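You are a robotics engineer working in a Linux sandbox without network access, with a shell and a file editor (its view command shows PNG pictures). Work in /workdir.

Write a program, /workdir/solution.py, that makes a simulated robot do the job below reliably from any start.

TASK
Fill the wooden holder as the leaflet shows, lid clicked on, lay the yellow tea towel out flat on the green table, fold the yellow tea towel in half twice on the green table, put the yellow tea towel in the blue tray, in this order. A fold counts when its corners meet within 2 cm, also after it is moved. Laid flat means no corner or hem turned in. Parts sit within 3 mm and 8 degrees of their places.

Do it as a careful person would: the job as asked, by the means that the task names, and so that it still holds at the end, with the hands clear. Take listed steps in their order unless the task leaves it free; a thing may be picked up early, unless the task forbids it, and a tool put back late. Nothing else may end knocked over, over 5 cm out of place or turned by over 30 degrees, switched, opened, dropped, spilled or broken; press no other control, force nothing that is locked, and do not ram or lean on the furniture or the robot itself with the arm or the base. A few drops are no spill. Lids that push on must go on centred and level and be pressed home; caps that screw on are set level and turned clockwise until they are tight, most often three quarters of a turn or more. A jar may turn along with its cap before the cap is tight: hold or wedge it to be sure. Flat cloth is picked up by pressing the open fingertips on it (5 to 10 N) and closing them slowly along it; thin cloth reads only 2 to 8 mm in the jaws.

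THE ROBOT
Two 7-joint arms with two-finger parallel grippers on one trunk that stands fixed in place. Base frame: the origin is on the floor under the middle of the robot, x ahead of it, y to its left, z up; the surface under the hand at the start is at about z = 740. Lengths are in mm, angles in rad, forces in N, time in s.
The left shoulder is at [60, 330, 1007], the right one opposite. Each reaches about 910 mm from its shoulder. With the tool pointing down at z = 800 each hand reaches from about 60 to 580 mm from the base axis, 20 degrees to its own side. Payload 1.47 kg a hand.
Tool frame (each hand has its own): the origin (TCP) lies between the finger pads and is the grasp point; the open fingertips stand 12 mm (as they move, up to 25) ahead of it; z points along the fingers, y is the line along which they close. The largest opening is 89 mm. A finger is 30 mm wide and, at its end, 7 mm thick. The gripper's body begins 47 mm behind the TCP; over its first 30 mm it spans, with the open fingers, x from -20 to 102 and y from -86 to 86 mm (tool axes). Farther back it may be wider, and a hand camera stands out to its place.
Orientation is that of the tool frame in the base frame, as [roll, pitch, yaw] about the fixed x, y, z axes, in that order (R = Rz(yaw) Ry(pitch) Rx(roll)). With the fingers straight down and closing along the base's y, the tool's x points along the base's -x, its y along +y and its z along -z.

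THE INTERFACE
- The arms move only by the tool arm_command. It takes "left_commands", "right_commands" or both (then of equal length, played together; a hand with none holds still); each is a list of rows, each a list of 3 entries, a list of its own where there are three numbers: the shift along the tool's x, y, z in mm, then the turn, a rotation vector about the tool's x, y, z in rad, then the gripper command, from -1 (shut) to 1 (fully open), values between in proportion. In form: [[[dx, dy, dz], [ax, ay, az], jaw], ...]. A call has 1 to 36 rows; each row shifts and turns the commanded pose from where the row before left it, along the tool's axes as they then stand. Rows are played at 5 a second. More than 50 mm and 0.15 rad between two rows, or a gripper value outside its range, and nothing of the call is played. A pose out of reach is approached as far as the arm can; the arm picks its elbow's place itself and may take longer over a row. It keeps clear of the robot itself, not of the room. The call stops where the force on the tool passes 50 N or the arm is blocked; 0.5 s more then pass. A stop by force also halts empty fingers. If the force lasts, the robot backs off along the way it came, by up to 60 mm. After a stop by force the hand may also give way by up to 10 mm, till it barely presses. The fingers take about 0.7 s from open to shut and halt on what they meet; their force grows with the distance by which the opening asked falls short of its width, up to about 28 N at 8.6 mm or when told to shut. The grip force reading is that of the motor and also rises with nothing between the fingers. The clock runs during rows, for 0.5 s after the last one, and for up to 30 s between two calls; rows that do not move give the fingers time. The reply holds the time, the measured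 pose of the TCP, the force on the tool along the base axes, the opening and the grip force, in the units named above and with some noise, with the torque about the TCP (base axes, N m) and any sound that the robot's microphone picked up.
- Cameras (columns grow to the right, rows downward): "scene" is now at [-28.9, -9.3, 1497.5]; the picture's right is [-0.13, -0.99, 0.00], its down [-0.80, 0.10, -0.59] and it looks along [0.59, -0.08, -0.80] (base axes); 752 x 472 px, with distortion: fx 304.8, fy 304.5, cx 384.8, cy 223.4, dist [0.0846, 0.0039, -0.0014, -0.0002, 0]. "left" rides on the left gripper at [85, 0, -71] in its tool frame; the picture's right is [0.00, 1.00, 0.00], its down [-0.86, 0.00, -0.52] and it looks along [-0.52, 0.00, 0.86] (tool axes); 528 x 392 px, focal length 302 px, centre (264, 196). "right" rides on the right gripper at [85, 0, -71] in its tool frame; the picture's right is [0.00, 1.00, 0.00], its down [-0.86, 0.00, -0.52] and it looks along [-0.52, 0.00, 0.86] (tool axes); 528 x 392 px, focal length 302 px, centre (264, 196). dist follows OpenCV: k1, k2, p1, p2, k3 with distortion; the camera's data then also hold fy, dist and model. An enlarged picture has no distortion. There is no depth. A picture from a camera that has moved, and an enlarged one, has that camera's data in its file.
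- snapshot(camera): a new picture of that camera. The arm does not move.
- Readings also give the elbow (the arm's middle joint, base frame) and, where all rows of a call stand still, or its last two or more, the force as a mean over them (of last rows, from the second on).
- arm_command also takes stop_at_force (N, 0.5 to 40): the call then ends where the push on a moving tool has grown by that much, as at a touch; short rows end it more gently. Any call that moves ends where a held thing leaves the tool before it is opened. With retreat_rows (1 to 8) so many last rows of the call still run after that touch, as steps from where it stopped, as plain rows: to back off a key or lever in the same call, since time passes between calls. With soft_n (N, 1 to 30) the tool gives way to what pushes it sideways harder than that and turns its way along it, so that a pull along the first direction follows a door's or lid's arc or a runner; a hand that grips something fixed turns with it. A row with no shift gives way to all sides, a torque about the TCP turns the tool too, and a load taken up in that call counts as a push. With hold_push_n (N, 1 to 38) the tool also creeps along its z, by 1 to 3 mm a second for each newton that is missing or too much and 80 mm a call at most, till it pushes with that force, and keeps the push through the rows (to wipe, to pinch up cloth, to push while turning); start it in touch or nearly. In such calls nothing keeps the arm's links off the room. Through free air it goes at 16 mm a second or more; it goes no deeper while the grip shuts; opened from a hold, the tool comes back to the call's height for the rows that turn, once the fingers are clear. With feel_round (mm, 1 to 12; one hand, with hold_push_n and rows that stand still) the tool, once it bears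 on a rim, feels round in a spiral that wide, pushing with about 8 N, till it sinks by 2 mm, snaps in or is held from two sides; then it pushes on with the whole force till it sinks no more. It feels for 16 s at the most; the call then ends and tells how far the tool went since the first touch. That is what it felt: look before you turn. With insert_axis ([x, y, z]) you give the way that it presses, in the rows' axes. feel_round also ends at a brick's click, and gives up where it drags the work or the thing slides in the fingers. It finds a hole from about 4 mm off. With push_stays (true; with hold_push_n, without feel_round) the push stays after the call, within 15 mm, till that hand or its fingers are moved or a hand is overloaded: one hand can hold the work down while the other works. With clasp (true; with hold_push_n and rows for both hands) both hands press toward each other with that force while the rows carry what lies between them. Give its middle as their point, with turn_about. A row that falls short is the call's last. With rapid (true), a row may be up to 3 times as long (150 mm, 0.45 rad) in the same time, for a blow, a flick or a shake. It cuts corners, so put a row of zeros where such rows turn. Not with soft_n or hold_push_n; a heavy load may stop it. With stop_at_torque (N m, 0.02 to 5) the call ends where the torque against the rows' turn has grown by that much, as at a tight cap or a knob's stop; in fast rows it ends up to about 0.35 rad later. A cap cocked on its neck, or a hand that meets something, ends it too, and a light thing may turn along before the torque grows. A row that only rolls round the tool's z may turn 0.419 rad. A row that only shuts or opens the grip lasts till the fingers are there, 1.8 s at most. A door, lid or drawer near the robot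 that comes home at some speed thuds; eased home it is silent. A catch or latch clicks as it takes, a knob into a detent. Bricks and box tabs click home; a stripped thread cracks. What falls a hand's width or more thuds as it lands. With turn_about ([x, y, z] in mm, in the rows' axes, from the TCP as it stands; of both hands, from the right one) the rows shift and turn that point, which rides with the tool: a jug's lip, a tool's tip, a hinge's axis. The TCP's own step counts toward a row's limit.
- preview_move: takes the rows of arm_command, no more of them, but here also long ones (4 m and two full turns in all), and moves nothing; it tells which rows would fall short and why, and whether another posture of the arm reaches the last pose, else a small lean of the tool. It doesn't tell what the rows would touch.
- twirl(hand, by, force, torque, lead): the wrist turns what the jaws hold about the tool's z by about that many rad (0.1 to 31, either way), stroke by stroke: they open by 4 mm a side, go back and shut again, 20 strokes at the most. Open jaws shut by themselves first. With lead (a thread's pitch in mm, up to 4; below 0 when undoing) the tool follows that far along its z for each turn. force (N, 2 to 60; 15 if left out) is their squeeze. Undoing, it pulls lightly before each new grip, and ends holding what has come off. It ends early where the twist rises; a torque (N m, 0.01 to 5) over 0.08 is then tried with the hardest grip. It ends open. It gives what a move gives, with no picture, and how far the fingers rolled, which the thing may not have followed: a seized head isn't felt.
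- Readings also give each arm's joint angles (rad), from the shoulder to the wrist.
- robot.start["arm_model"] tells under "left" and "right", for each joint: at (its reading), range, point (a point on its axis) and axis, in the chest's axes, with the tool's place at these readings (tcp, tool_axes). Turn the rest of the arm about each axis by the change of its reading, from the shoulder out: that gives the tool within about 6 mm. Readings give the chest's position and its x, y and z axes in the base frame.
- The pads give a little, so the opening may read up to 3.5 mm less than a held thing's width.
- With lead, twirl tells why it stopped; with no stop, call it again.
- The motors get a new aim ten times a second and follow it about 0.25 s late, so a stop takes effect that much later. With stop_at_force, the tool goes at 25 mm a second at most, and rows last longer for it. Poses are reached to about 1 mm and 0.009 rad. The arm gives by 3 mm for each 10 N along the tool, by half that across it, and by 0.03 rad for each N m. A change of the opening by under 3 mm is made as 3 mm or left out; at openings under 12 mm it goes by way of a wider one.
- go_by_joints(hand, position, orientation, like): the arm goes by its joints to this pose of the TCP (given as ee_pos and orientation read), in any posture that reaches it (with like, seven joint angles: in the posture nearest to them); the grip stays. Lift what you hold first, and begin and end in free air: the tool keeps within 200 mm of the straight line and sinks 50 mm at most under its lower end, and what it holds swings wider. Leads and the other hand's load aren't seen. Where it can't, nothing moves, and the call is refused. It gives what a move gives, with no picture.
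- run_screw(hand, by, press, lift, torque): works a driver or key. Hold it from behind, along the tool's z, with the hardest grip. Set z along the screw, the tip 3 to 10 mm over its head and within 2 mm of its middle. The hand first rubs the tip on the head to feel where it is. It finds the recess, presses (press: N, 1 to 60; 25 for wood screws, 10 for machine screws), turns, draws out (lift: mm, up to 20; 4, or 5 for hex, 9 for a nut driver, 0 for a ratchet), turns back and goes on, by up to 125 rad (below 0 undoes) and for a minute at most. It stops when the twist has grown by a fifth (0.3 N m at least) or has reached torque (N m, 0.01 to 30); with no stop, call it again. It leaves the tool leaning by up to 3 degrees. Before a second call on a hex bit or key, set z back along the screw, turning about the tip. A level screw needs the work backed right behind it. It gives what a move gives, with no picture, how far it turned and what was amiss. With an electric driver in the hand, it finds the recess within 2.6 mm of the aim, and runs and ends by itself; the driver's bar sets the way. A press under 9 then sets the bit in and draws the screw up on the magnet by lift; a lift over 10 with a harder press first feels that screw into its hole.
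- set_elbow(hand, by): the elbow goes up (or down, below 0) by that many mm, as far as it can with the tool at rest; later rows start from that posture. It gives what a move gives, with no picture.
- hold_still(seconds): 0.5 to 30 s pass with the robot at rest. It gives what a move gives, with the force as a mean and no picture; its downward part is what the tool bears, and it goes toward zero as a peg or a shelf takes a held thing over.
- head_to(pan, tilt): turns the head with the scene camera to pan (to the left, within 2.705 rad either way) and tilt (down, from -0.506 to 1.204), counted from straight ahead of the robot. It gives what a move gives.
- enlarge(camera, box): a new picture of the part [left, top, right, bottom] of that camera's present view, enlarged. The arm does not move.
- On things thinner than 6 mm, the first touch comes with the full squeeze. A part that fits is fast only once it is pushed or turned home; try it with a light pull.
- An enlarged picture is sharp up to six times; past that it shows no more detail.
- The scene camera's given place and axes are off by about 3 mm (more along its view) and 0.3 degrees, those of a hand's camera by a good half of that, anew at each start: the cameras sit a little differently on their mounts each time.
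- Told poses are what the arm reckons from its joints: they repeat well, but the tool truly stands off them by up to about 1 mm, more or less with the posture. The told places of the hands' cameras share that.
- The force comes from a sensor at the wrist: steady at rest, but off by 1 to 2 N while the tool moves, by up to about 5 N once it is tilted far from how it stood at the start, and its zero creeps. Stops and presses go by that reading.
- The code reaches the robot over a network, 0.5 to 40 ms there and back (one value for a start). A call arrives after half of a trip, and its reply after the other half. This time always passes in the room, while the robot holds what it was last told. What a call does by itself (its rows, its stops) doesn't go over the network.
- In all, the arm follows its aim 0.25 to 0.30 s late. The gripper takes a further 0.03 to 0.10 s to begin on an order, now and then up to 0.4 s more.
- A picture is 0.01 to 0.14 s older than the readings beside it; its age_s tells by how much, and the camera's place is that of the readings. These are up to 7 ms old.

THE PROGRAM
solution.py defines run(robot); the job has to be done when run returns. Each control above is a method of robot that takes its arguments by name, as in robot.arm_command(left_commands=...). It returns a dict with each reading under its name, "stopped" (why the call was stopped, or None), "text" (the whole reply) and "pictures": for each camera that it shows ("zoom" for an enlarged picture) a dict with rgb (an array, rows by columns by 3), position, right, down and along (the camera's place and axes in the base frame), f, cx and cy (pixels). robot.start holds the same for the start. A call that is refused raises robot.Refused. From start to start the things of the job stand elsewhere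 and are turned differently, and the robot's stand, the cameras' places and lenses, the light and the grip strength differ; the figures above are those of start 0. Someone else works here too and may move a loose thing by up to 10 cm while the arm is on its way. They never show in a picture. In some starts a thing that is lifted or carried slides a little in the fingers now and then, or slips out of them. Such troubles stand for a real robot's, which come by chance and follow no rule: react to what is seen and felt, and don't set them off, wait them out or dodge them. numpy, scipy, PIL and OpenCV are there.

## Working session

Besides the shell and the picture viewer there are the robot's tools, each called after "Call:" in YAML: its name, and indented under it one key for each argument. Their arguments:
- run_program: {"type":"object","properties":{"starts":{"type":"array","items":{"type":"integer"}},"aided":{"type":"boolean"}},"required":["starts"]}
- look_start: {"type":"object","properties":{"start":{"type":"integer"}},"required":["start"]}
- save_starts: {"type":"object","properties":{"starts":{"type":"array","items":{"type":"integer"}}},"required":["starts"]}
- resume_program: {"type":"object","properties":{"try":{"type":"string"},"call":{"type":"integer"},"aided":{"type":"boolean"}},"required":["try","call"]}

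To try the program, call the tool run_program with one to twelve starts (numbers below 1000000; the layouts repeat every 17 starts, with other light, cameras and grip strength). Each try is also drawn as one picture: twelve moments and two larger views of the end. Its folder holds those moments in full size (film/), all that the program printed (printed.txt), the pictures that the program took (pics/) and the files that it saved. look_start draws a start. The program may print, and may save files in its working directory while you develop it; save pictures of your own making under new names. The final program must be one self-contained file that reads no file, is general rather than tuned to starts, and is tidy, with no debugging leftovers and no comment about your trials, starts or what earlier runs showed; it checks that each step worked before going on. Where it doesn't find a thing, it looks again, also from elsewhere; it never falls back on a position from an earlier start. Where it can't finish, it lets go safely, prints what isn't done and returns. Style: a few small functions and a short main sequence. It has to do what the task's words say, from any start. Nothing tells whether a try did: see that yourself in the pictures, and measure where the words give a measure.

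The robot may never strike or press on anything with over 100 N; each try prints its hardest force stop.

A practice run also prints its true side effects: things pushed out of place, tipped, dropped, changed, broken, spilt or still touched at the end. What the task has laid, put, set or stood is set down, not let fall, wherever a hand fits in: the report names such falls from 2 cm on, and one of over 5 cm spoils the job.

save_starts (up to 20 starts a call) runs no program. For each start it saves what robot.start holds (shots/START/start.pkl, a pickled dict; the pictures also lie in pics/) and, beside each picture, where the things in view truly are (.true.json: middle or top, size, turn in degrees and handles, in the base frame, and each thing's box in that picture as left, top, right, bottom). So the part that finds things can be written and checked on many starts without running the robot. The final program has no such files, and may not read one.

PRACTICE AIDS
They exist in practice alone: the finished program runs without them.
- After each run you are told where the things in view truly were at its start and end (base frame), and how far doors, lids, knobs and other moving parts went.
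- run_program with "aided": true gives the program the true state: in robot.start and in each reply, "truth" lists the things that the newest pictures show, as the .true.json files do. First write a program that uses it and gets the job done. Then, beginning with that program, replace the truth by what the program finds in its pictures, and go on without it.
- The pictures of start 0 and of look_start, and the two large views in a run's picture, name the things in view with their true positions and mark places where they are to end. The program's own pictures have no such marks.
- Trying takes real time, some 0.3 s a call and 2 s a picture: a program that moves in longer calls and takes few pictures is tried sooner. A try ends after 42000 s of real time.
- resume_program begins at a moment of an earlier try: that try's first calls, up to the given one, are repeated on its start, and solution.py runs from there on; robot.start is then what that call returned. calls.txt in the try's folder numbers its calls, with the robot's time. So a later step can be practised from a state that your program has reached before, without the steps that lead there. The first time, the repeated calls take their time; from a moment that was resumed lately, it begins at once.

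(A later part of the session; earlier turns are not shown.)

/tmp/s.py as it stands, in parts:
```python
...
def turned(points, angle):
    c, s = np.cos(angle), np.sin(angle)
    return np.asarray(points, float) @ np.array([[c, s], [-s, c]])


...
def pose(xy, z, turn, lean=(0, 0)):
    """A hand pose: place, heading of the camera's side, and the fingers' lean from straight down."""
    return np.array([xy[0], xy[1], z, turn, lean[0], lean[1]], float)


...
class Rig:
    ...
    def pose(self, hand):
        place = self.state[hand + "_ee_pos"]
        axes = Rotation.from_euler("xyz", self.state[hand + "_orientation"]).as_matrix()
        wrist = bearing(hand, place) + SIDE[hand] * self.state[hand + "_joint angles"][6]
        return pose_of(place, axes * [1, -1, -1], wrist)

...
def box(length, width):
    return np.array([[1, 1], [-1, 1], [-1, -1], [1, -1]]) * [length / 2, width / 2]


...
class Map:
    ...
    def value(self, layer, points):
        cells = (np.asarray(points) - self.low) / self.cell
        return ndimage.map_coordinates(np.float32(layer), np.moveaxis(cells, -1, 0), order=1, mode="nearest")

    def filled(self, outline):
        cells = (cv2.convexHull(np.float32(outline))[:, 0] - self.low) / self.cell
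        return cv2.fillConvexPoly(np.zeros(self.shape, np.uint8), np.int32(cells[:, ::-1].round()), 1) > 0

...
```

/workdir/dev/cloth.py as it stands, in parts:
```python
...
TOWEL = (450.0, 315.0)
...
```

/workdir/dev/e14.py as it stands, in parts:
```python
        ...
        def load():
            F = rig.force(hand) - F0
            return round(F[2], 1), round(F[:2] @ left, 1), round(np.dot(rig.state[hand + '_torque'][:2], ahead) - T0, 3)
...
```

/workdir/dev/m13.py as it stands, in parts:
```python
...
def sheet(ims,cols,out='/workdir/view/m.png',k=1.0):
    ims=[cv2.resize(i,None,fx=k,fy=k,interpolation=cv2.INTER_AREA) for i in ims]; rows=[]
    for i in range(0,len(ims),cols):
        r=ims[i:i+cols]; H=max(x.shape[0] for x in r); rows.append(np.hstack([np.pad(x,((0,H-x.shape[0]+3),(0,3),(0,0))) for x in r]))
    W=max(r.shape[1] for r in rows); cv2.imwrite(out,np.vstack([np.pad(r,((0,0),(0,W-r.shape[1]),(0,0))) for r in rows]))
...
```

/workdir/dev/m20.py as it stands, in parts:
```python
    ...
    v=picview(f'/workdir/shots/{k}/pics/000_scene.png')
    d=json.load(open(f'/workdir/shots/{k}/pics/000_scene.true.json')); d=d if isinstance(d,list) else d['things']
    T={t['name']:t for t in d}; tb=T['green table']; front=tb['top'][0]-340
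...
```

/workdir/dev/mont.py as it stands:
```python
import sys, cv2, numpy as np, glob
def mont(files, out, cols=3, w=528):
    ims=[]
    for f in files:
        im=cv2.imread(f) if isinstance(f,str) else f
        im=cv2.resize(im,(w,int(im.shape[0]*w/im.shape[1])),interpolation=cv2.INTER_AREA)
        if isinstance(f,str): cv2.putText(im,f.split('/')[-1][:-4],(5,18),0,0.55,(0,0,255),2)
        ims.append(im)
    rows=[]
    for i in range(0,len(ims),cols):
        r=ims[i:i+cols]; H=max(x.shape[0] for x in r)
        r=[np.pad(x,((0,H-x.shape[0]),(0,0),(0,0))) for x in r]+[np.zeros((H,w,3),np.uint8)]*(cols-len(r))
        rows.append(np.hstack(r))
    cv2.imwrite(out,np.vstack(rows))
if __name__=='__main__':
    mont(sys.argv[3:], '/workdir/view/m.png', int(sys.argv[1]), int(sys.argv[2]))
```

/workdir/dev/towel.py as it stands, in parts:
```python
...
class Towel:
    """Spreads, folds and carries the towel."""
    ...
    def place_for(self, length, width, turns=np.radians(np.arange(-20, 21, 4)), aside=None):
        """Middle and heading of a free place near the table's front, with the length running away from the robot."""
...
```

```bash
cd /workdir; cat dev/mock.py; cat /tmp/t2.py; cat dev/m28.py dev/m19.py dev/m27.py; cat dev/edit.py
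```

```text
"""Kinematic stand-in that only catches exceptions."""
import os, sys, pickle, numpy as np
from scipy.spatial.transform import Rotation as R
os.makedirs('/tmp/mock',exist_ok=True); os.chdir('/tmp/mock')
for f in ('notes.txt','log.pkl'):
    if os.path.exists(f): os.remove(f)
exec(open('/workdir/solution.py').read())
def loadlog(run):
    out=[]
    with open(f'/workdir/runs/{run}/log.pkl','rb') as f:
        while True:
            try: out.append(pickle.load(f))
            except EOFError: return out
class Mock:
    Refused=Exception
    def __init__(s,pics):
        s.st=pickle.load(open('/workdir/shots/8/start.pkl','rb')); s.st['stopped']=None; s.st['text']=''; s.start=dict(s.st); s.pics=pics; s.k=0
    def pic(s):
        d=s.pics[min(s.k,len(s.pics)-1)]
        p=dict(rgb=d['rgb'],position=d['eye'],right=d['axes'][0],down=d['axes'][1],along=d['axes'][2],f=d['focal'][0],cx=d['centre'][0]+.5,cy=d['centre'][1]+.5)
        if d['k1']: p['dist']=[d['k1']]
        return dict(s.st,pictures={k:p for k in('scene','left','right','zoom')})
    def snapshot(s,camera): return s.pic()
    def enlarge(s,camera,box): return s.pic()
    def go_by_joints(s,hand,position,orientation,like=None):
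        s.st[hand+'_ee_pos']=position; s.st[hand+'_orientation']=orientation; s.st[hand+'_joint angles']=[0]*7; s.k+=0; return dict(s.st)
    def arm_command(s,**kw):
        for h in('left','right'):
            rows=kw.get(h+'_commands')
            if not rows: continue
            assert len(rows)<=36
            if kw.get('stop_at_force')==3: rows=rows[:1]
            p=np.array(s.st[h+'_ee_pos']); r=R.from_euler('xyz',s.st[h+'_orientation'])
            for d,a,j in rows:
                assert np.linalg.norm(d)<=50 and np.linalg.norm(a)<=.15,(d,a)
                p=p+r.apply(d); r=r*R.from_rotvec(a)
            s.st[h+'_ee_pos']=p.tolist(); s.st[h+'_orientation']=r.as_euler('xyz').tolist(); s.st[h+'_grip_width']=max(2.5,(j+1)*44.5)
        return dict(s.st)
exec(open('/workdir/dev/mock.py').read())
L=loadlog('029_start36')
H=[d for d in L if d['tag']=='compare'][-1]['holder']
def at(n): return [d for d in L if d['n']==n and 'rgb' in d][-1:]
m=Tap(Mock([d for d in L if d['tag']=='peek stretched'][:1])); rig=Rig(m)
table=(np.array([375.,-590]),np.array([1055.,590])); t=Towel(rig,table,H)
m._r.pics=[d for d in L if d['tag']=='peek folded'][-1:]; t.observe(); print('tray',t.tray); t.clear[:]=100; t.room[:]=100
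for d in [d for d in L if d['tag']=='observe'][:6]:
    m._r.pics=[d]; c=Cloth(rig.view('scene'),*table); t0=time.time(); s=t.choose_hold(c,0); print(d['n'],time.time()-t0)
    m._r.pics=[e for e in L if e['tag']=='peek stretched'][-1:]
    t.open_out(s)
t.aim=lambda h,s,p:p
m._r.pics=at(446); t.halve(Cloth(rig.view('scene'),*table))
m._r.pics=at(471); c=Cloth(rig.view('scene'),*table); t.quarter(c)
m._r.pics=at(498); c=Cloth(rig.view('scene'),*table); c.sides=lambda:[None,None,Corner(np.array([590.,0]),0.05,1)]
t.put_away(c)
print('\n'.join(l[:190] for l in open('notes.txt').read().split('\n')[-75:]))
open('notes.txt','w').close()
hem=Hem(evenly(np.array([[730.,-20],[420,40]])),[True,True])
h=max(t.hem_holds(hem,0),key=lambda h:h.worth); hold_note(h)
m._r.pics=[e for e in L if e['tag']=='peek stretched'][-1:]
t.open_out(h); print(open('notes.txt').read())
from m13 import *
import re
# usage: m28.py cols scale run[:lo:hi] : observations with the holds that were chosen
ims=[]
for a in sys.argv[3:]:
    run,*rng=a.split(':'); lo,hi=(int(rng[0]),int(rng[1])) if rng else (0,9999)
    holds={int(m[1]):m[2] for m in re.finditer(r'\[(\d+) \d+s\] HOLD (.*)',open(f'/workdir/runs/{run}/notes.txt').read())}
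    for d in loadlog(run):
        if 'low' in d and lo<=d['n']<=hi:
            v=mkview(d); c=Cloth(v,d['low'],d['high']); g=c.grid
            im=np.uint8(np.nan_to_num(sample(v.rgb,v.pixels(at_height(g.xy,741)))))[...,::-1].copy()
            def px(p): return tuple(int(x) for x in ((np.array(p[:2])-g.low)/g.cell)[::-1].round())
            for k in c.corners:
                if k.quality>TRUE_CORNER: cv2.circle(im,px(k.xy),10,(255,255,255),2)
            if d.get('truth'):
                for p in d['truth']['own_corners']: cv2.circle(im,px(p),3,(0,0,0),-1)
            h=holds.get(d['n'],''); w=h.split()
            for m in re.finditer(r'([lr])\d\.\d \[(\S+), (\S+)\]',h): cv2.circle(im,px((float(m[2]),float(m[3]))),8,(0,0,255) if m[1]=='r' else (255,0,0),-1)
            im=im[::-1,::-1].copy(); cv2.putText(im,f"{run[9:]}:{d['n']} "+(('Z' if w[1]=='same' else 'B' if w[0]=='hem' else 'L')+w[2].strip('-') if w else d['tag'][:5]),(3,24),0,.9,(255,255,255),2); ims.append(im)
sheet(ims,int(sys.argv[1]),k=float(sys.argv[2]))
from off import *
# usage: m19.py cols width run:lo:hi[:tagprefix] ... : raw kept pictures
ims=[]
for a in sys.argv[3:]:
    run,lo,hi,*tag=a.split(':')
    for d in loadlog(run):
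        if int(lo)<=d['n']<=int(hi) and 'rgb' in d and (not tag or any(d['tag'].startswith(t) for t in tag[0].split(','))):
            im=bgr(d['rgb'])
            if d['tag'].startswith('peek') and im.shape[1]>700: im=cv2.resize(im[40:400,150:630],None,fx=1.5,fy=1.5,interpolation=cv2.INTER_CUBIC)
            cv2.putText(im,f"{run[9:]}:{d['n']} {d['tag']}",(5,22),0,.7,(0,0,255),2); ims.append(im)
mont(ims,'/workdir/view/m.png',int(sys.argv[1]),int(sys.argv[2]))
from m13 import *
# usage: m27.py cols run[:lo:hi] : the holds that would be chosen
import off; off.hold_note=lambda h: None
def note(*a): pass
FRONT=dict(enumerate([375,325,375,275,425,425,275,325,275,425,425,425,325,275,375,425,375]))
ims=[]
for a in sys.argv[2:]:
    run,*rng=a.split(':'); lo,hi=(int(rng[0]),int(rng[1])) if rng else (0,9999)
    L=loadlog(run); front=FRONT[int(run[9:])%17]; H=[d for d in L if d['tag']=='compare'][-1]['holder']
    t=Towel(None,(np.array([front,-590.]),np.array([front+680.,590])),H); t.clear=t.room=np.full(t.grid.shape,100.)
    for d in L:
        if d['tag']=='observe' and lo<=d['n']<=hi:
            v=mkview(d); c=Cloth(v,d['low'],d['high']); g=c.grid
            im=np.uint8(np.nan_to_num(sample(v.rgb,v.pixels(at_height(g.xy,741)))))[...,::-1].copy()
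            def px(p): return tuple(int(x) for x in ((np.array(p[:2])-g.low)/g.cell)[::-1].round())
            for k,h in enumerate(c.hems()):
                cv2.polylines(im,[np.array([px(p) for p in h.points])],False,(255,0,255),2)
                for e,q in zip(h.points[[0,-1]],h.cornered):
                    if q: cv2.circle(im,px(e),10,(255,255,255),2)
            h=t.choose_hold(c,0)
            for k,s in h.spots.items(): cv2.arrowedLine(im,px(s.xy-15*heading(s.outward)),px(s.xy+15*heading(s.outward)),(0,0,255) if k=='right' else (255,0,0),5,tipLength=.4)
            im=im[::-1,::-1].copy(); cv2.putText(im,f"{run[9:]}:{d['n']} {'same' if h.same_face else 'flip' if h.poses else 'loose'} {''.join(k[0] for k in h.cornered)} {h.worth:.1f} {'FLAT' if c.is_folded(0) else ''}",(3,22),0,.8,(255,255,255),2); ims.append(im)
sheet(ims,int(sys.argv[1]),k=0.42)
def sub(f, a, b, n=1):
    s=open(f).read(); assert s.count(a)>=1, (f, a[:60]); open(f,'w').write(s.replace(a,b,n))
def between(f, a, b, new):
    s=open(f).read(); i=s.index(a); j=s.index(b,i) if b else len(s); open(f,'w').write(s[:i]+new+s[j:])
```

```bash
cd /workdir/dev; python3 m28.py 6 0.55 034_start83:280:560 034_start77:430:500 034_start78:435:540
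```

```text
(no output)
```

View /workdir/view/m.png

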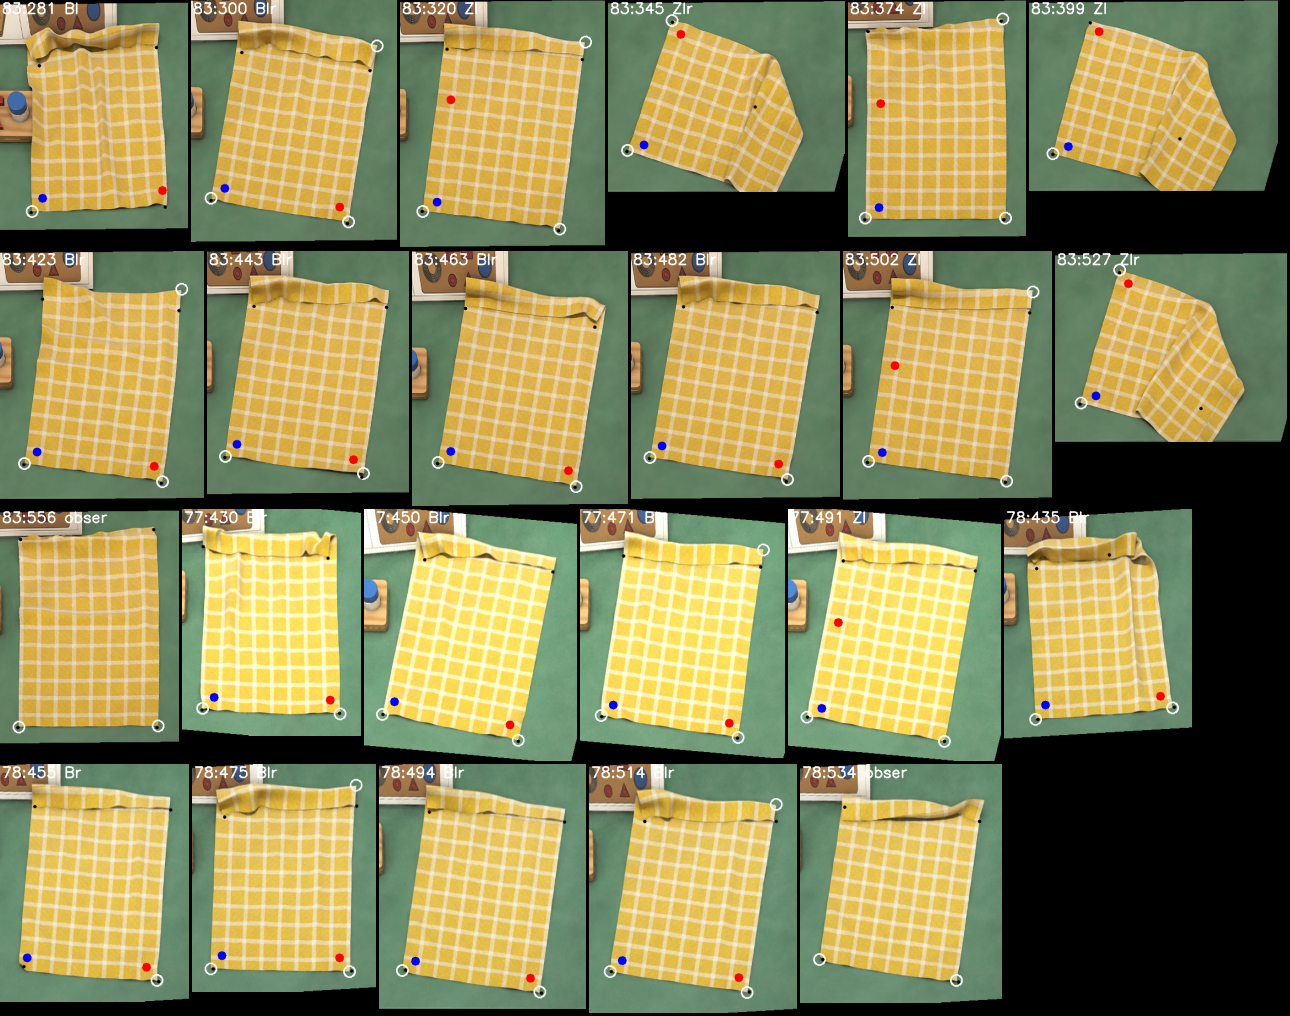

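```bash
cd /workdir; grep -h " place " runs/034_*/notes.txt | cut -c1-100 | awk '{$1="";$2="";print}' | sort | uniq -c | head -40; ls shots; python3 -c "
import json
for t in json.load(open('shots/1/pics/000_scene.true.json')) if True else []: print(t)
" 2>&1 | cut -c1-300 | head -30; ls shots/1/pics
```

```text
      1   place [ 488.36 -155. ] 0 25.0
      1   place [ 499.88 -150. ] 0.0 10.0
      1   place [ 614.61 -120. ] 0.0 25.0
      2   place [ 617.51 -110. ] 0.0 25.0
      3   place [497.78 -50. ] 0.0 1.0
      1   place [532.11 40. ] -0.2 25.95
      1   place [542.73 -10. ] -0.07 -10.44
      1   place [542.73 -10. ] 0.0 -13.56
      1   place [608.11 -15. ] 0.0 9.36
      1   place [652.36 25. ] 0.0 10.0
      1   place [655.82 -20. ] 0.0 10.0
      1   place [655.82 -30. ] 0.0 10.0
      2   place [657.36 25. ] 0.0 11.0
0
1
10
11
12
13
14
15
16
2
3
4
5
6
7
8
9
time_s
things
000_left.json
000_left.png
000_left.true.json
000_right.json
000_right.png
000_right.true.json
000_scene.json
000_scene.png
000_scene.true.json
```

```bash
cd /workdir; python3 -c "
import json
for t in json.load(open('shots/1/pics/000_scene.true.json'))['things']: print(t)
" 2>&1 | cut -c1-260 | head -30; cat dev/m30.py; cat dev/off.py; cat dev/m13.py
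```

```text
{'name': 'wooden holder', 'centre': [656.0, 262.0, 769.0], 'size': [240.0, 100.0, 58.0], 'yaw': -85.0, 'tilt': 0, 'foot_top_z': [740.0, 798.0], 'box': [234, 174, 333, 213]}
{'name': 'large pastry ring', 'centre': [508.0, 341.0, 748.0], 'size': [58.0, 58.0, 16.0], 'yaw': -175.0, 'tilt': 0, 'foot_top_z': [740.0, 756.0], 'box': [227, 227, 255, 252]}
{'name': 'medium pastry ring', 'centre': [394.0, 538.0, 748.0], 'size': [49.0, 49.0, 16.0], 'yaw': 17.0, 'tilt': 0, 'foot_top_z': [740.0, 756.0], 'box': [124, 271, 148, 294]}
{'name': 'small pastry ring', 'centre': [486.0, 130.0, 748.0], 'size': [40.0, 40.0, 16.0], 'yaw': 95.0, 'tilt': 0, 'foot_top_z': [740.0, 756.0], 'box': [321, 239, 340, 257]}
{'name': 'tiny pastry ring', 'centre': [547.0, 471.0, 748.0], 'size': [31.0, 31.0, 16.0], 'yaw': 55.0, 'tilt': 0, 'foot_top_z': [740.0, 756.0], 'box': [181, 218, 198, 233]}
{'name': 'round cake stamp', 'centre': [461.0, 425.0, 765.0], 'size': [24.0, 24.0, 50.0], 'yaw': 66.0, 'tilt': 0, 'foot_top_z': [740.0, 790.0], 'box': [187, 243, 205, 263]}
{'name': 'square cake stamp', 'centre': [559.0, 185.0, 765.0], 'size': [22.0, 22.0, 50.0], 'yaw': 27.0, 'tilt': 0, 'foot_top_z': [740.0, 790.0], 'box': [305, 210, 317, 230]}
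{'name': 'triangular cake stamp', 'centre': [427.0, 334.0, 765.0], 'size': [29.0, 26.0, 50.0], 'yaw': -67.0, 'tilt': 0, 'foot_top_z': [740.0, 790.0], 'box': [226, 258, 244, 278]}
{'name': 'oblong cake stamp', 'centre': [418.0, 231.0, 765.0], 'size': [32.0, 16.0, 50.0], 'yaw': 119.0, 'tilt': 0, 'foot_top_z': [740.0, 790.0], 'box': [273, 261, 291, 280]}
{'name': 'dye pot', 'centre': [356.0, 446.0, 755.0], 'size': [40.0, 40.0, 30.0], 'yaw': 173.0, 'tilt': 0, 'foot_top_z': [740.0, 770.0], 'box': [157, 286, 183, 310]}
{'name': 'dye pot lid', 'centre': [505.0, 551.0, 746.0], 'size': [40.0, 40.0, 13.0], 'yaw': 38.0, 'tilt': 0, 'foot_top_z': [740.0, 753.0], 'box': [136, 233, 158, 249]}
{'name': 'yellow tea towel', 'centre': [574.0, -35.0, 758.0], 'corners': [[769.0, -29.0, 744.0], [674.0, 132.0, 743.0], [439.0, -65.0, 761.0], [522.0, -152.0, 770.0]], 'top_z': 795.0, 'own_corners': [[475.0, -40.0, 741.0], [525.0, -146.0, 755.0], [757.0, 0.0, 
{'name': 'green table', 'top': [665.0, 0.0, 740.0], 'size': [1180.0, 680.0], 'yaw': -90.0}
{'name': 'tray', 'top': [617.0, -296.0, 744.0], 'size': [229.0, 299.0], 'yaw': -106.0}
{'name': 'blue tray', 'centre': [617.0, -296.0, 752.0], 'size': [235.0, 305.0, 25.0], 'yaw': -106.0, 'tilt': 0, 'foot_top_z': [740.0, 765.0], 'box': [448, 153, 559, 267]}
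{'name': 'holder leaflet', 'centre': [851.0, 328.0, 873.0], 'size': [420.0, 193.0, 265.0], 'yaw': -85.0, 'tilt': 0, 'foot_top_z': [740.0, 1005.0], 'box': [157, 37, 348, 172]}
from m13 import *
import re
ims=[]
for run in sorted(glob.glob('/workdir/runs/034*')):
    txt=open(run+'/notes.txt').read(); run=os.path.basename(run)
    ns=[int(m[1]) for m in re.finditer(r'\[(\d+) \d+s\] HOLD hem flip lr',txt)]
    L=loadlog(run)
    for n in ns:
        d=next((d for d in L if d['tag']=='peek stretched' and n<d['n']<n+14),None)
        if d is None: continue
        C=np.array(d['truth']['own_corners']); C=C[np.argsort(C[:,2])]; v=mkview(d)
        print(run,d['n'],'low',(C[:2]-C[2:].mean(0)).round().tolist(),'top',C[2:,2]-740)
        c=v.pixels(C[:2].mean(0)+[0,0,30]).astype(int); im=bgr(d['rgb'][c[1]-55:c[1]+35,c[0]-90:c[0]+90]); im=cv2.resize(im,None,fx=2,fy=2,interpolation=cv2.INTER_CUBIC)
        cv2.putText(im,f"{run[9:]}:{d['n']}",(3,18),0,.6,(0,0,255),2); ims.append(im)
sheet(ims,4)
import pickle, sys, glob, os, time
sys.path.insert(0,'/workdir/dev')
from mont import mont
for _f in ('base','fit','parts','holder','cloth','towel'):
    if os.path.exists(f'/workdir/dev/{_f}.py'): exec(compile(open(f'/workdir/dev/{_f}.py').read(),_f+'.py','exec'))
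def mkview(d):
    v=View.__new__(View)
    for k in ('rgb','eye','axes','focal','centre','k1'): setattr(v,k,d[k])
    return v
def load(run):
    return pickle.load(open(f'/workdir/runs/{run}/log.pkl','rb'))
def picview(path):
    import json
    d=json.load(open(path[:-4]+'.json')); d['rgb']=cv2.imread(path)[...,::-1].copy()
    return View(d)
def bgr(im): return np.ascontiguousarray(im[...,::-1])
def rectify(v,c,half,z,res,yaw=0):
    hx,hy=(half,half) if np.isscalar(half) else half
    xs=np.arange(-hx,hx,res)+res/2; ys=np.arange(-hy,hy,res)+res/2
    G=np.stack(np.meshgrid(xs,-ys),-1)
    P=at_height(turned(G,yaw)+np.array(c[:2]),z)
    px=v.pixels(P).astype(np.float32)
    return cv2.remap(v.rgb,px[...,0],px[...,1],cv2.INTER_CUBIC)
def dots(im,px,col=(0,255,255),k=1):
    for u,v in np.reshape(px,(-1,2)):
        if abs(u)<5000 and abs(v)<5000: cv2.circle(im,(int(round(((u+.5)*k-.5)*16)),int(round(((v+.5)*k-.5)*16))),12,col,-1,cv2.LINE_AA,4)
    return im
np.set_printoptions(precision=2,suppress=True,linewidth=170)
def loadlog(run):
    out=[]
    with open(f'/workdir/runs/{run}/log.pkl','rb') as f:
        while True:
            try: out.append(pickle.load(f))
            except EOFError: return out
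def note(*a): print(*[round(float(x), 2) if isinstance(x, (float, np.floating)) else x for x in a])
def keep(*a,**k): pass
from off import *
def draw_cloth(v,c,truth=None,res=1.25,text=''):
    g=c.grid; im=np.uint8(np.nan_to_num(sample(v.rgb,v.pixels(at_height(g.xy,741)))))[...,::-1].copy()
    pts=g.xy[c.mask]
    def px(p): return tuple(int(x) for x in ((np.array(p[:2])-g.low)/g.cell)[::-1].round())
    if len(pts)<10: return im[::-1,::-1].copy()
    for p in c.outline()[::3]: cv2.circle(im,px(p),0,(255,0,255),-1)
    for k in c.corners: cv2.line(im,px(k.xy),px(k.xy+18*heading(k.outward)),(0,0,255) if k.quality>.4 else (255,0,0),2)
    if truth is not None:
        for p in truth: cv2.circle(im,px(p),5,(0,0,0),1)
    lo=np.maximum(((pts.min(0)-50-g.low)/g.cell).astype(int),0); hi=((pts.max(0)+50-g.low)/g.cell).astype(int)
    im=im[lo[0]:hi[0],lo[1]:hi[1]][::-1,::-1].copy()
    for k in c.corners:
        if k.quality>.1:
            u,w=px(k.xy+25*heading(k.outward)); cv2.putText(im,f'{k.quality:.2f}'[1:],(im.shape[1]-1-(u-lo[1])-12,im.shape[0]-1-(w-lo[0])+4),0,.45,(255,255,255),1)
    cv2.putText(im,text,(3,14),0,.5,(255,255,255),1)
    return im
def sheet(ims,cols,out='/workdir/view/m.png',k=1.0):
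    ims=[cv2.resize(i,None,fx=k,fy=k,interpolation=cv2.INTER_AREA) for i in ims]; rows=[]
    for i in range(0,len(ims),cols):
        r=ims[i:i+cols]; H=max(x.shape[0] for x in r); rows.append(np.hstack([np.pad(x,((0,H-x.shape[0]+3),(0,3),(0,0))) for x in r]))
    W=max(r.shape[1] for r in rows); cv2.imwrite(out,np.vstack([np.pad(r,((0,0),(0,W-r.shape[1]),(0,0))) for r in rows]))
if __name__=='__main__':
    ims=[]
    for run in ('008_start8','008_start12'):
        for d in loadlog(run):
            if d['tag'] in('released zoom','flat zoom','pile','corner','tip'):
                v=mkview(d); t0=time.time(); c=Cloth(v,(280,-400),(900,450)); T=np.array(d['truth']['own_corners'])
                print(d['tag'],round(time.time()-t0,2),[(round(k.quality,2),int(np.linalg.norm(T[:,:2]-k.xy,axis=1).min()),k.faults) for k in c.corners if k.quality>.12])
                ims.append(draw_cloth(v,c,T))
    sheet(ims,5)
```

```bash
cd /workdir/dev; cat > m31.py <<'E'
from m13 import *
import json
def note(*a): pass
ims=[]
for k in range(17):
    T={t['name']:t for t in json.load(open(f'/workdir/shots/{k}/pics/000_scene.true.json'))['things']}
    front=T['green table']['top'][0]-340; h=T['wooden holder']; tr=T['blue tray']; lf=T.get('holder leaflet')
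    t=Towel(None,(np.array([front,-590.]),np.array([front+680.,590])),pose(h['centre'],740,np.radians(h['yaw'])))
    g=t.grid; free=np.ones(g.shape,bool)
    for o in (h,tr,lf):
        if o: free&=~g.filled(turned(box(*o['size'][:2]),np.radians(o['yaw']))+o['centre'][:2])
    inside=np.minimum(g.xy-t.table[0],t.table[1]-g.xy).min(-1)
    t.clear=(ndimage.distance_transform_edt(free)-ndimage.distance_transform_edt(~free))*g.cell; t.room=np.minimum(t.clear,inside)
    m,a=t.place_for(*TOWEL)
    pts=np.stack(np.meshgrid(np.linspace(-0.5, 0.5, 17) * 450, np.linspace(-0.5, 0.5, 13) * 315), -1).reshape(-1,2)
    print(k,front,m-[front,0],round(np.degrees(a)),g.value(t.clear,m+turned(pts,a)).min().round())
    im=np.uint8(np.dstack([free*120+60*(inside>0)]*3))
    cv2.polylines(im,[np.int32((turned(box(*TOWEL),a)+m-g.low)/g.cell)[:,::-1]],True,(0,255,255),1)
    im=im[::-1,::-1].copy(); cv2.putText(im,f'{k} {front}',(3,14),0,.5,(255,255,255),1); ims.append(im)
sheet(ims,4)
E
python3 m31.py
```

```text
Traceback (most recent call last):
  File "/workdir/dev/m31.py", line 7, in <module>
    front=T['green table']['top'][0]-340; h=T['wooden holder']; tr=T['blue tray']; lf=T.get('holder leaflet')
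                                                                   ~^^^^^^^^^^^^^
KeyError: 'blue tray'
```

View /workdir/view/m.png

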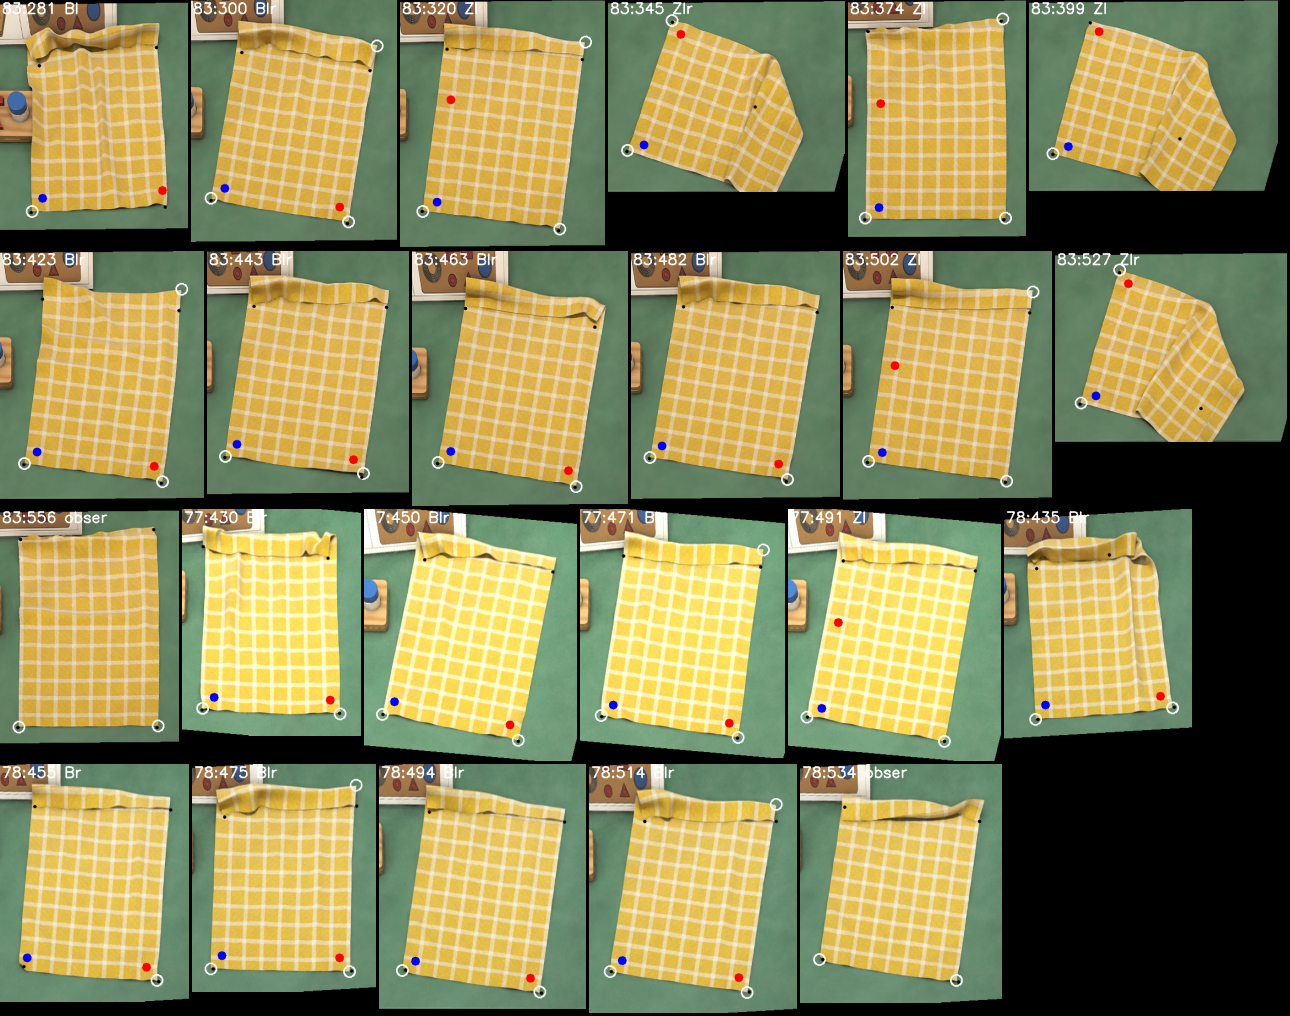

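```bash
cd /workdir/dev; sed -i "s/tr=T\['blue tray'\]/tr=T.get('blue tray') or dict(T['tray'],centre=T['tray']['top'])/" m31.py; python3 m31.py
```

```text
place [625.   0.] 0.0 25.0
0 375.0 [250.   0.] 0 72.0
place [555.  -5.] 0.0 -15.73
1 325.0 [230.  -5.] 0 -16.0
place [625.   0.] 0.0 25.0
2 375.0 [250.   0.] 0 28.0
place [525.   0.] 0.0 25.0
3 275.0 [250.   0.] 0 104.0
place [680.  30.] -0.07 19.56
4 425.0 [255.  30.] -4 20.0
place [675. -65.] 0.0 25.0
5 425.0 [250. -65.] 0 30.0
place [530. -25.] -0.14 0.76
6 275.0 [255. -25.] -8 1.0
place [575. -20.] 0.0 25.0
7 325.0 [250. -20.] 0 28.0
place [525.  20.] 0.0 25.0
8 275.0 [250.  20.] 0 29.0
place [675. -25.] 0.0 25.0
9 425.0 [250. -25.] 0 30.0
place [675.  -5.] 0.0 25.0
10 425.0 [250.  -5.] 0 30.0
place [675.   0.] 0.0 25.0
11 425.0 [250.   0.] 0 32.0
place [575.   0.] 0.0 25.0
12 325.0 [250.   0.] 0 53.0
place [ 525. -135.] 0.0 25.0
13 275.0 [ 250. -135.] 0 26.0
place [625.   0.] 0.0 25.0
14 375.0 [250.   0.] 0 108.0
place [675.  -5.] 0.0 25.0
15 425.0 [250.  -5.] 0 26.0
place [625.   0.] 0.0 25.0
16 375.0 [250.   0.] 0 72.0
```

View /workdir/view/m.png

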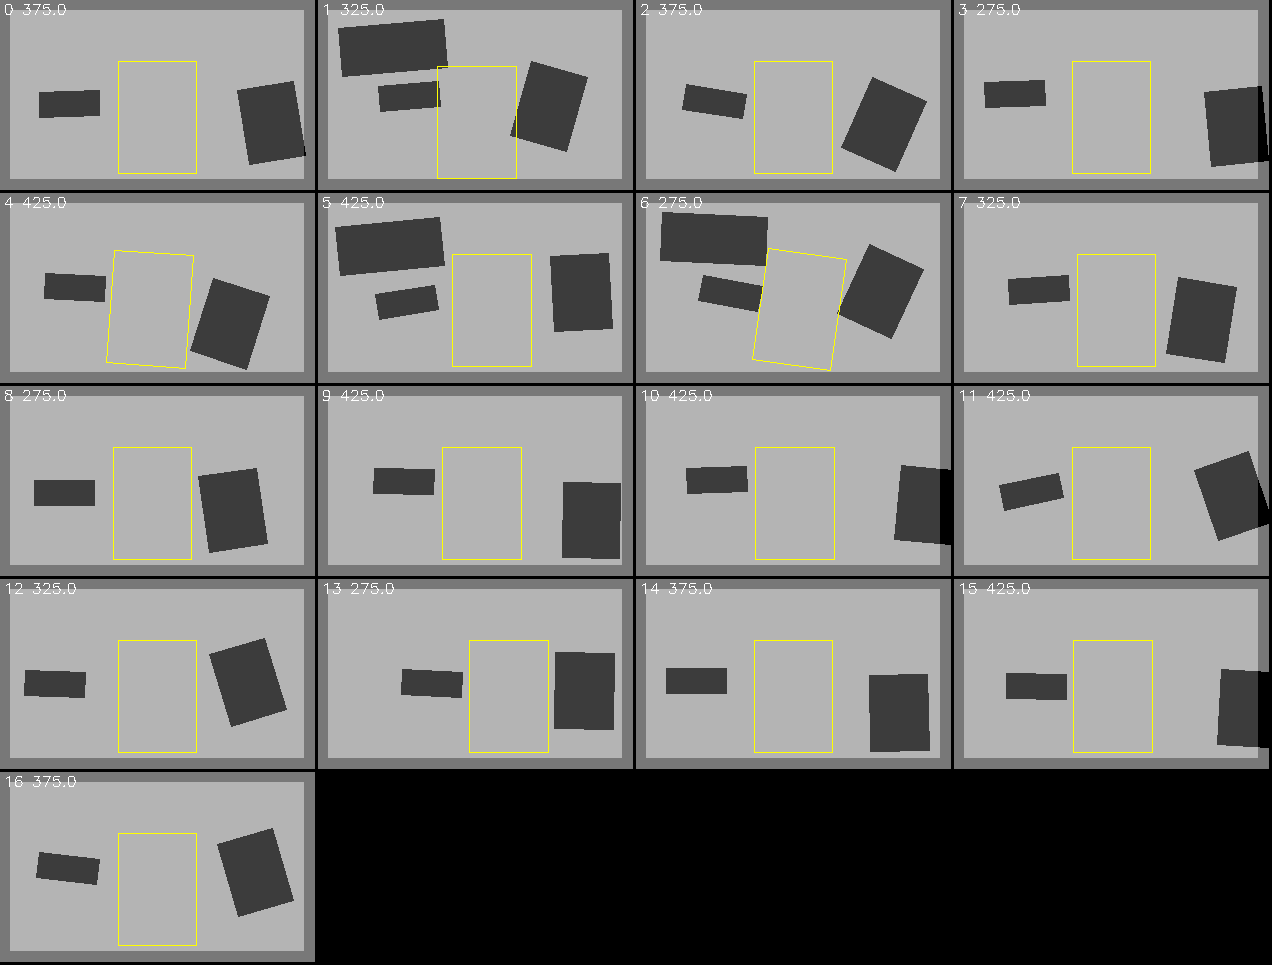

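```bash
cd /workdir/runs; for r in 69:256 72:239 74:249 78:323 82:327; do s=${r%:*}; n=${r#*:}; echo == $r; grep -B3 "NOT DOWN" 034_start$s/notes.txt | cut -c1-230; awk -v n=$n '$1+0>=n-4 && $1+0<=n+0' 034_start$s/calls.txt | cut -c1-330; done; head -c 600 034_start69/calls.txt
```

```text
== 69:256
[249 295s] PART1 DONE real 378.04 scene error [ 2.54 -5.71 -2.42] holder [656.58 260.48 739.57   4.8    0.     0.  ]
[253 298s] OBSERVE area 46 [143. 263. 185. 297.] [0.62, 0.11, 0.06, 0.05, 0.04] [[475, -41, 741], [525, -146, 755], [757, 0, 741], [674, 132, 743]] open 0.32 top 795.0 sides [117. 274. 156. 264.] diag [285. 316.]
[253 298s] HOLD loose flip - 2.21 l0.6 [669.0, 99.0] miss 33 r0.0 [499.0, -112.0] miss 42
[256 306s] NOT DOWN [np.float64(26.789999999999964)]
252 298.4 s snapshot
253 298.5 s enlarge
254 302.4 s arm_command
255 304.8 s arm_command
256 305.8 s arm_command
== 72:239
[229 322s] SMOOTH []
[233 327s] OBSERVE area 65 [247. 203. 381. 266.] [0.7, 0.13, 0.11, 0.1, 0.06] [[638, -187, 781], [580, -206, 748], [740, 131, 741], [511, 26, 741]] open 0.41 top 809.0 sides [ 69. 373. 252. 251.] diag [336. 242.]
[233 327s] HOLD hem flip r 2.71 r1.0 [549.0, 18.0] miss 38 l1.0 [661.0, 110.0] miss 81 [0.71 0.   0.  ] [0.57 0.   0.  ]
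[239 341s] NOT DOWN [np.float64(2.25), np.float64(19.549999999999955)]
235 335.3 s arm_command
236 336.3 s arm_command
237 338.8 s arm_command
238 339.8 s arm_command
239 341.3 s arm_command
== 74:249
[237 309s] SMOOTH []
[243 318s] OBSERVE area 59 [348. 196. 248. 186.] [0.56, 0.17, 0.17, 0.12, 0.08] [[512, -137, 742], [433, -242, 741], [418, 81, 741], [485, 81, 741]] open 0.36 top 805.0 sides [131. 323.  67. 220.] diag [237. 327.]
[243 318s] HOLD hem flip l 5.2 l1.0 [449.0, 56.0] miss 39 r1.0 [466.0, -202.0] miss 51 [-1.54  0.    0.  ] [-1.29  0.    0.  ]
[249 331s] NOT DOWN [np.float64(4.25), np.float64(26.149999999999977)]
245 325.7 s arm_command
246 326.7 s arm_command
247 328.7 s arm_command
248 329.7 s arm_command
249 330.8 s arm_command
== 78:323
[306 503s] SMOOTH ['left']
[317 521s] OBSERVE area 85 [282. 306. 250. 291.] [0.79, 0.15, 0.1, 0.06, 0.05] [[888, 88, 774], [633, 119, 741], [544, -113, 749], [724, -127, 741]] open 0.57 top 775.0 sides [259. 249. 181. 272.] diag [399. 262.]
[317 521s] HOLD hem flip l 4.29 l1.0 [658.0, 95.0] miss 34 r1.0 [633.0, -60.0] miss 103 [-1.67  0.    0.  ] [-1.69  0.    0.  ]
[323 535s] NOT DOWN [np.float64(24.25), np.float64(19.850000000000023)]
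319 530.4 s arm_command
320 531.4 s arm_command
321 532.6 s arm_command
322 533.6 s arm_command
323 534.9 s arm_command
== 82:327
[310 545s] SMOOTH ['left']
[321 566s] OBSERVE area 81 [309. 346. 250. 241.] [0.6, 0.16, 0.13, 0.09, 0.08] [[804, 106, 741], [616, 113, 742], [501, -171, 741], [623, -170, 741]] open 0.52 top 769.0 sides [188. 306. 122. 330.] diag [411. 283.]
[321 566s] HOLD hem flip l 4.63 l1.0 [640.0, 80.0] miss 40 r1.0 [620.0, -70.0] miss 99 [-1.74  0.    0.  ] [-1.83  0.    0.  ]
[327 581s] NOT DOWN [np.float64(23.949999999999932), np.float64(27.75)]
323 576.3 s arm_command
324 577.3 s arm_command
325 578.6 s arm_command
326 579.5 s arm_command
327 580.7 s arm_command
1 3.5 s go_by_joints
2 7.3 s go_by_joints
3 7.4 s snapshot
4 7.5 s snapshot
5 7.5 s enlarge
6 13.0 s arm_command
7 13.1 s snapshot
8 15.2 s arm_command
9 15.2 s snapshot
10 15.3 s enlarge
11 17.1 s arm_command
12 17.1 s snapshot
13 18.7 s arm_command
14 19.8 s arm_command
15 21.1 s arm_command
16 22.5 s arm_command
17 25.0 s arm_command
18 25.1 s snapshot
19 25.1 s enlarge
20 26.0 s arm_command
21 27.5 s arm_command
22 28.5 s arm_command
23 31.3 s arm_command
24 32.7 s arm_command
25 33.6 s arm_command
26 35.9 s arm_command
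27 35.9 s snapshot
28 36.0 s enlarge
29 37.6 s arm_command
30 37.6 s s
```

```bash
cd /workdir/dev; python3 m19.py 2 750 034_start69:253:283:observe,peek; python3 - <<'E'
import json
for k in range(17):
    T={t['name']:t for t in json.load(open(f'/workdir/shots/{k}/pics/000_scene.true.json'))['things']}
    print(k,[n for n in T if 'leaf' in n or 'stand' in n or 'card' in n], T.get('holder leaflet',{}).get('centre'), T['wooden holder']['centre'], len(T))
E
ls /workdir/runs/034_start69/ /workdir/runs/034_start69/film
```

```text
0 [] None [677.0, 350.0, 769.0] 14
1 ['holder leaflet'] [851.0, 328.0, 873.0] [656.0, 262.0, 769.0] 16
2 [] None [686.0, 314.0, 769.0] 15
3 [] None [616.0, 383.0, 769.0] 14
4 [] None [765.0, 327.0, 769.0] 15
5 ['holder leaflet'] [929.0, 340.0, 873.0] [706.0, 272.0, 769.0] 15
6 ['holder leaflet'] [809.0, 316.0, 873.0] [591.0, 251.0, 769.0] 16
7 [] None [655.0, 288.0, 769.0] 15
8 [] None [565.0, 370.0, 769.0] 15
9 [] None [761.0, 284.0, 769.0] 14
10 [] None [767.0, 304.0, 769.0] 14
11 [] None [720.0, 318.0, 769.0] 14
12 [] None [622.0, 407.0, 769.0] 14
13 [] None [575.0, 172.0, 769.0] 15
14 [] None [684.0, 386.0, 769.0] 15
15 [] None [713.0, 298.0, 769.0] 14
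16 [] None [707.0, 356.0, 769.0] 14
/workdir/runs/034_start69/:
calls.txt
film
film.png
log.pkl
notes.txt
pics
printed.txt
solution.py

/workdir/runs/034_start69/film:
00_0s.png
01_61s.png
02_136s.png
03_203s.png
04_348s.png
05_471s.png
06_590s.png
07_729s.png
08_906s.png
09_980s.png
10_1080s.png
11_1150s.png
```

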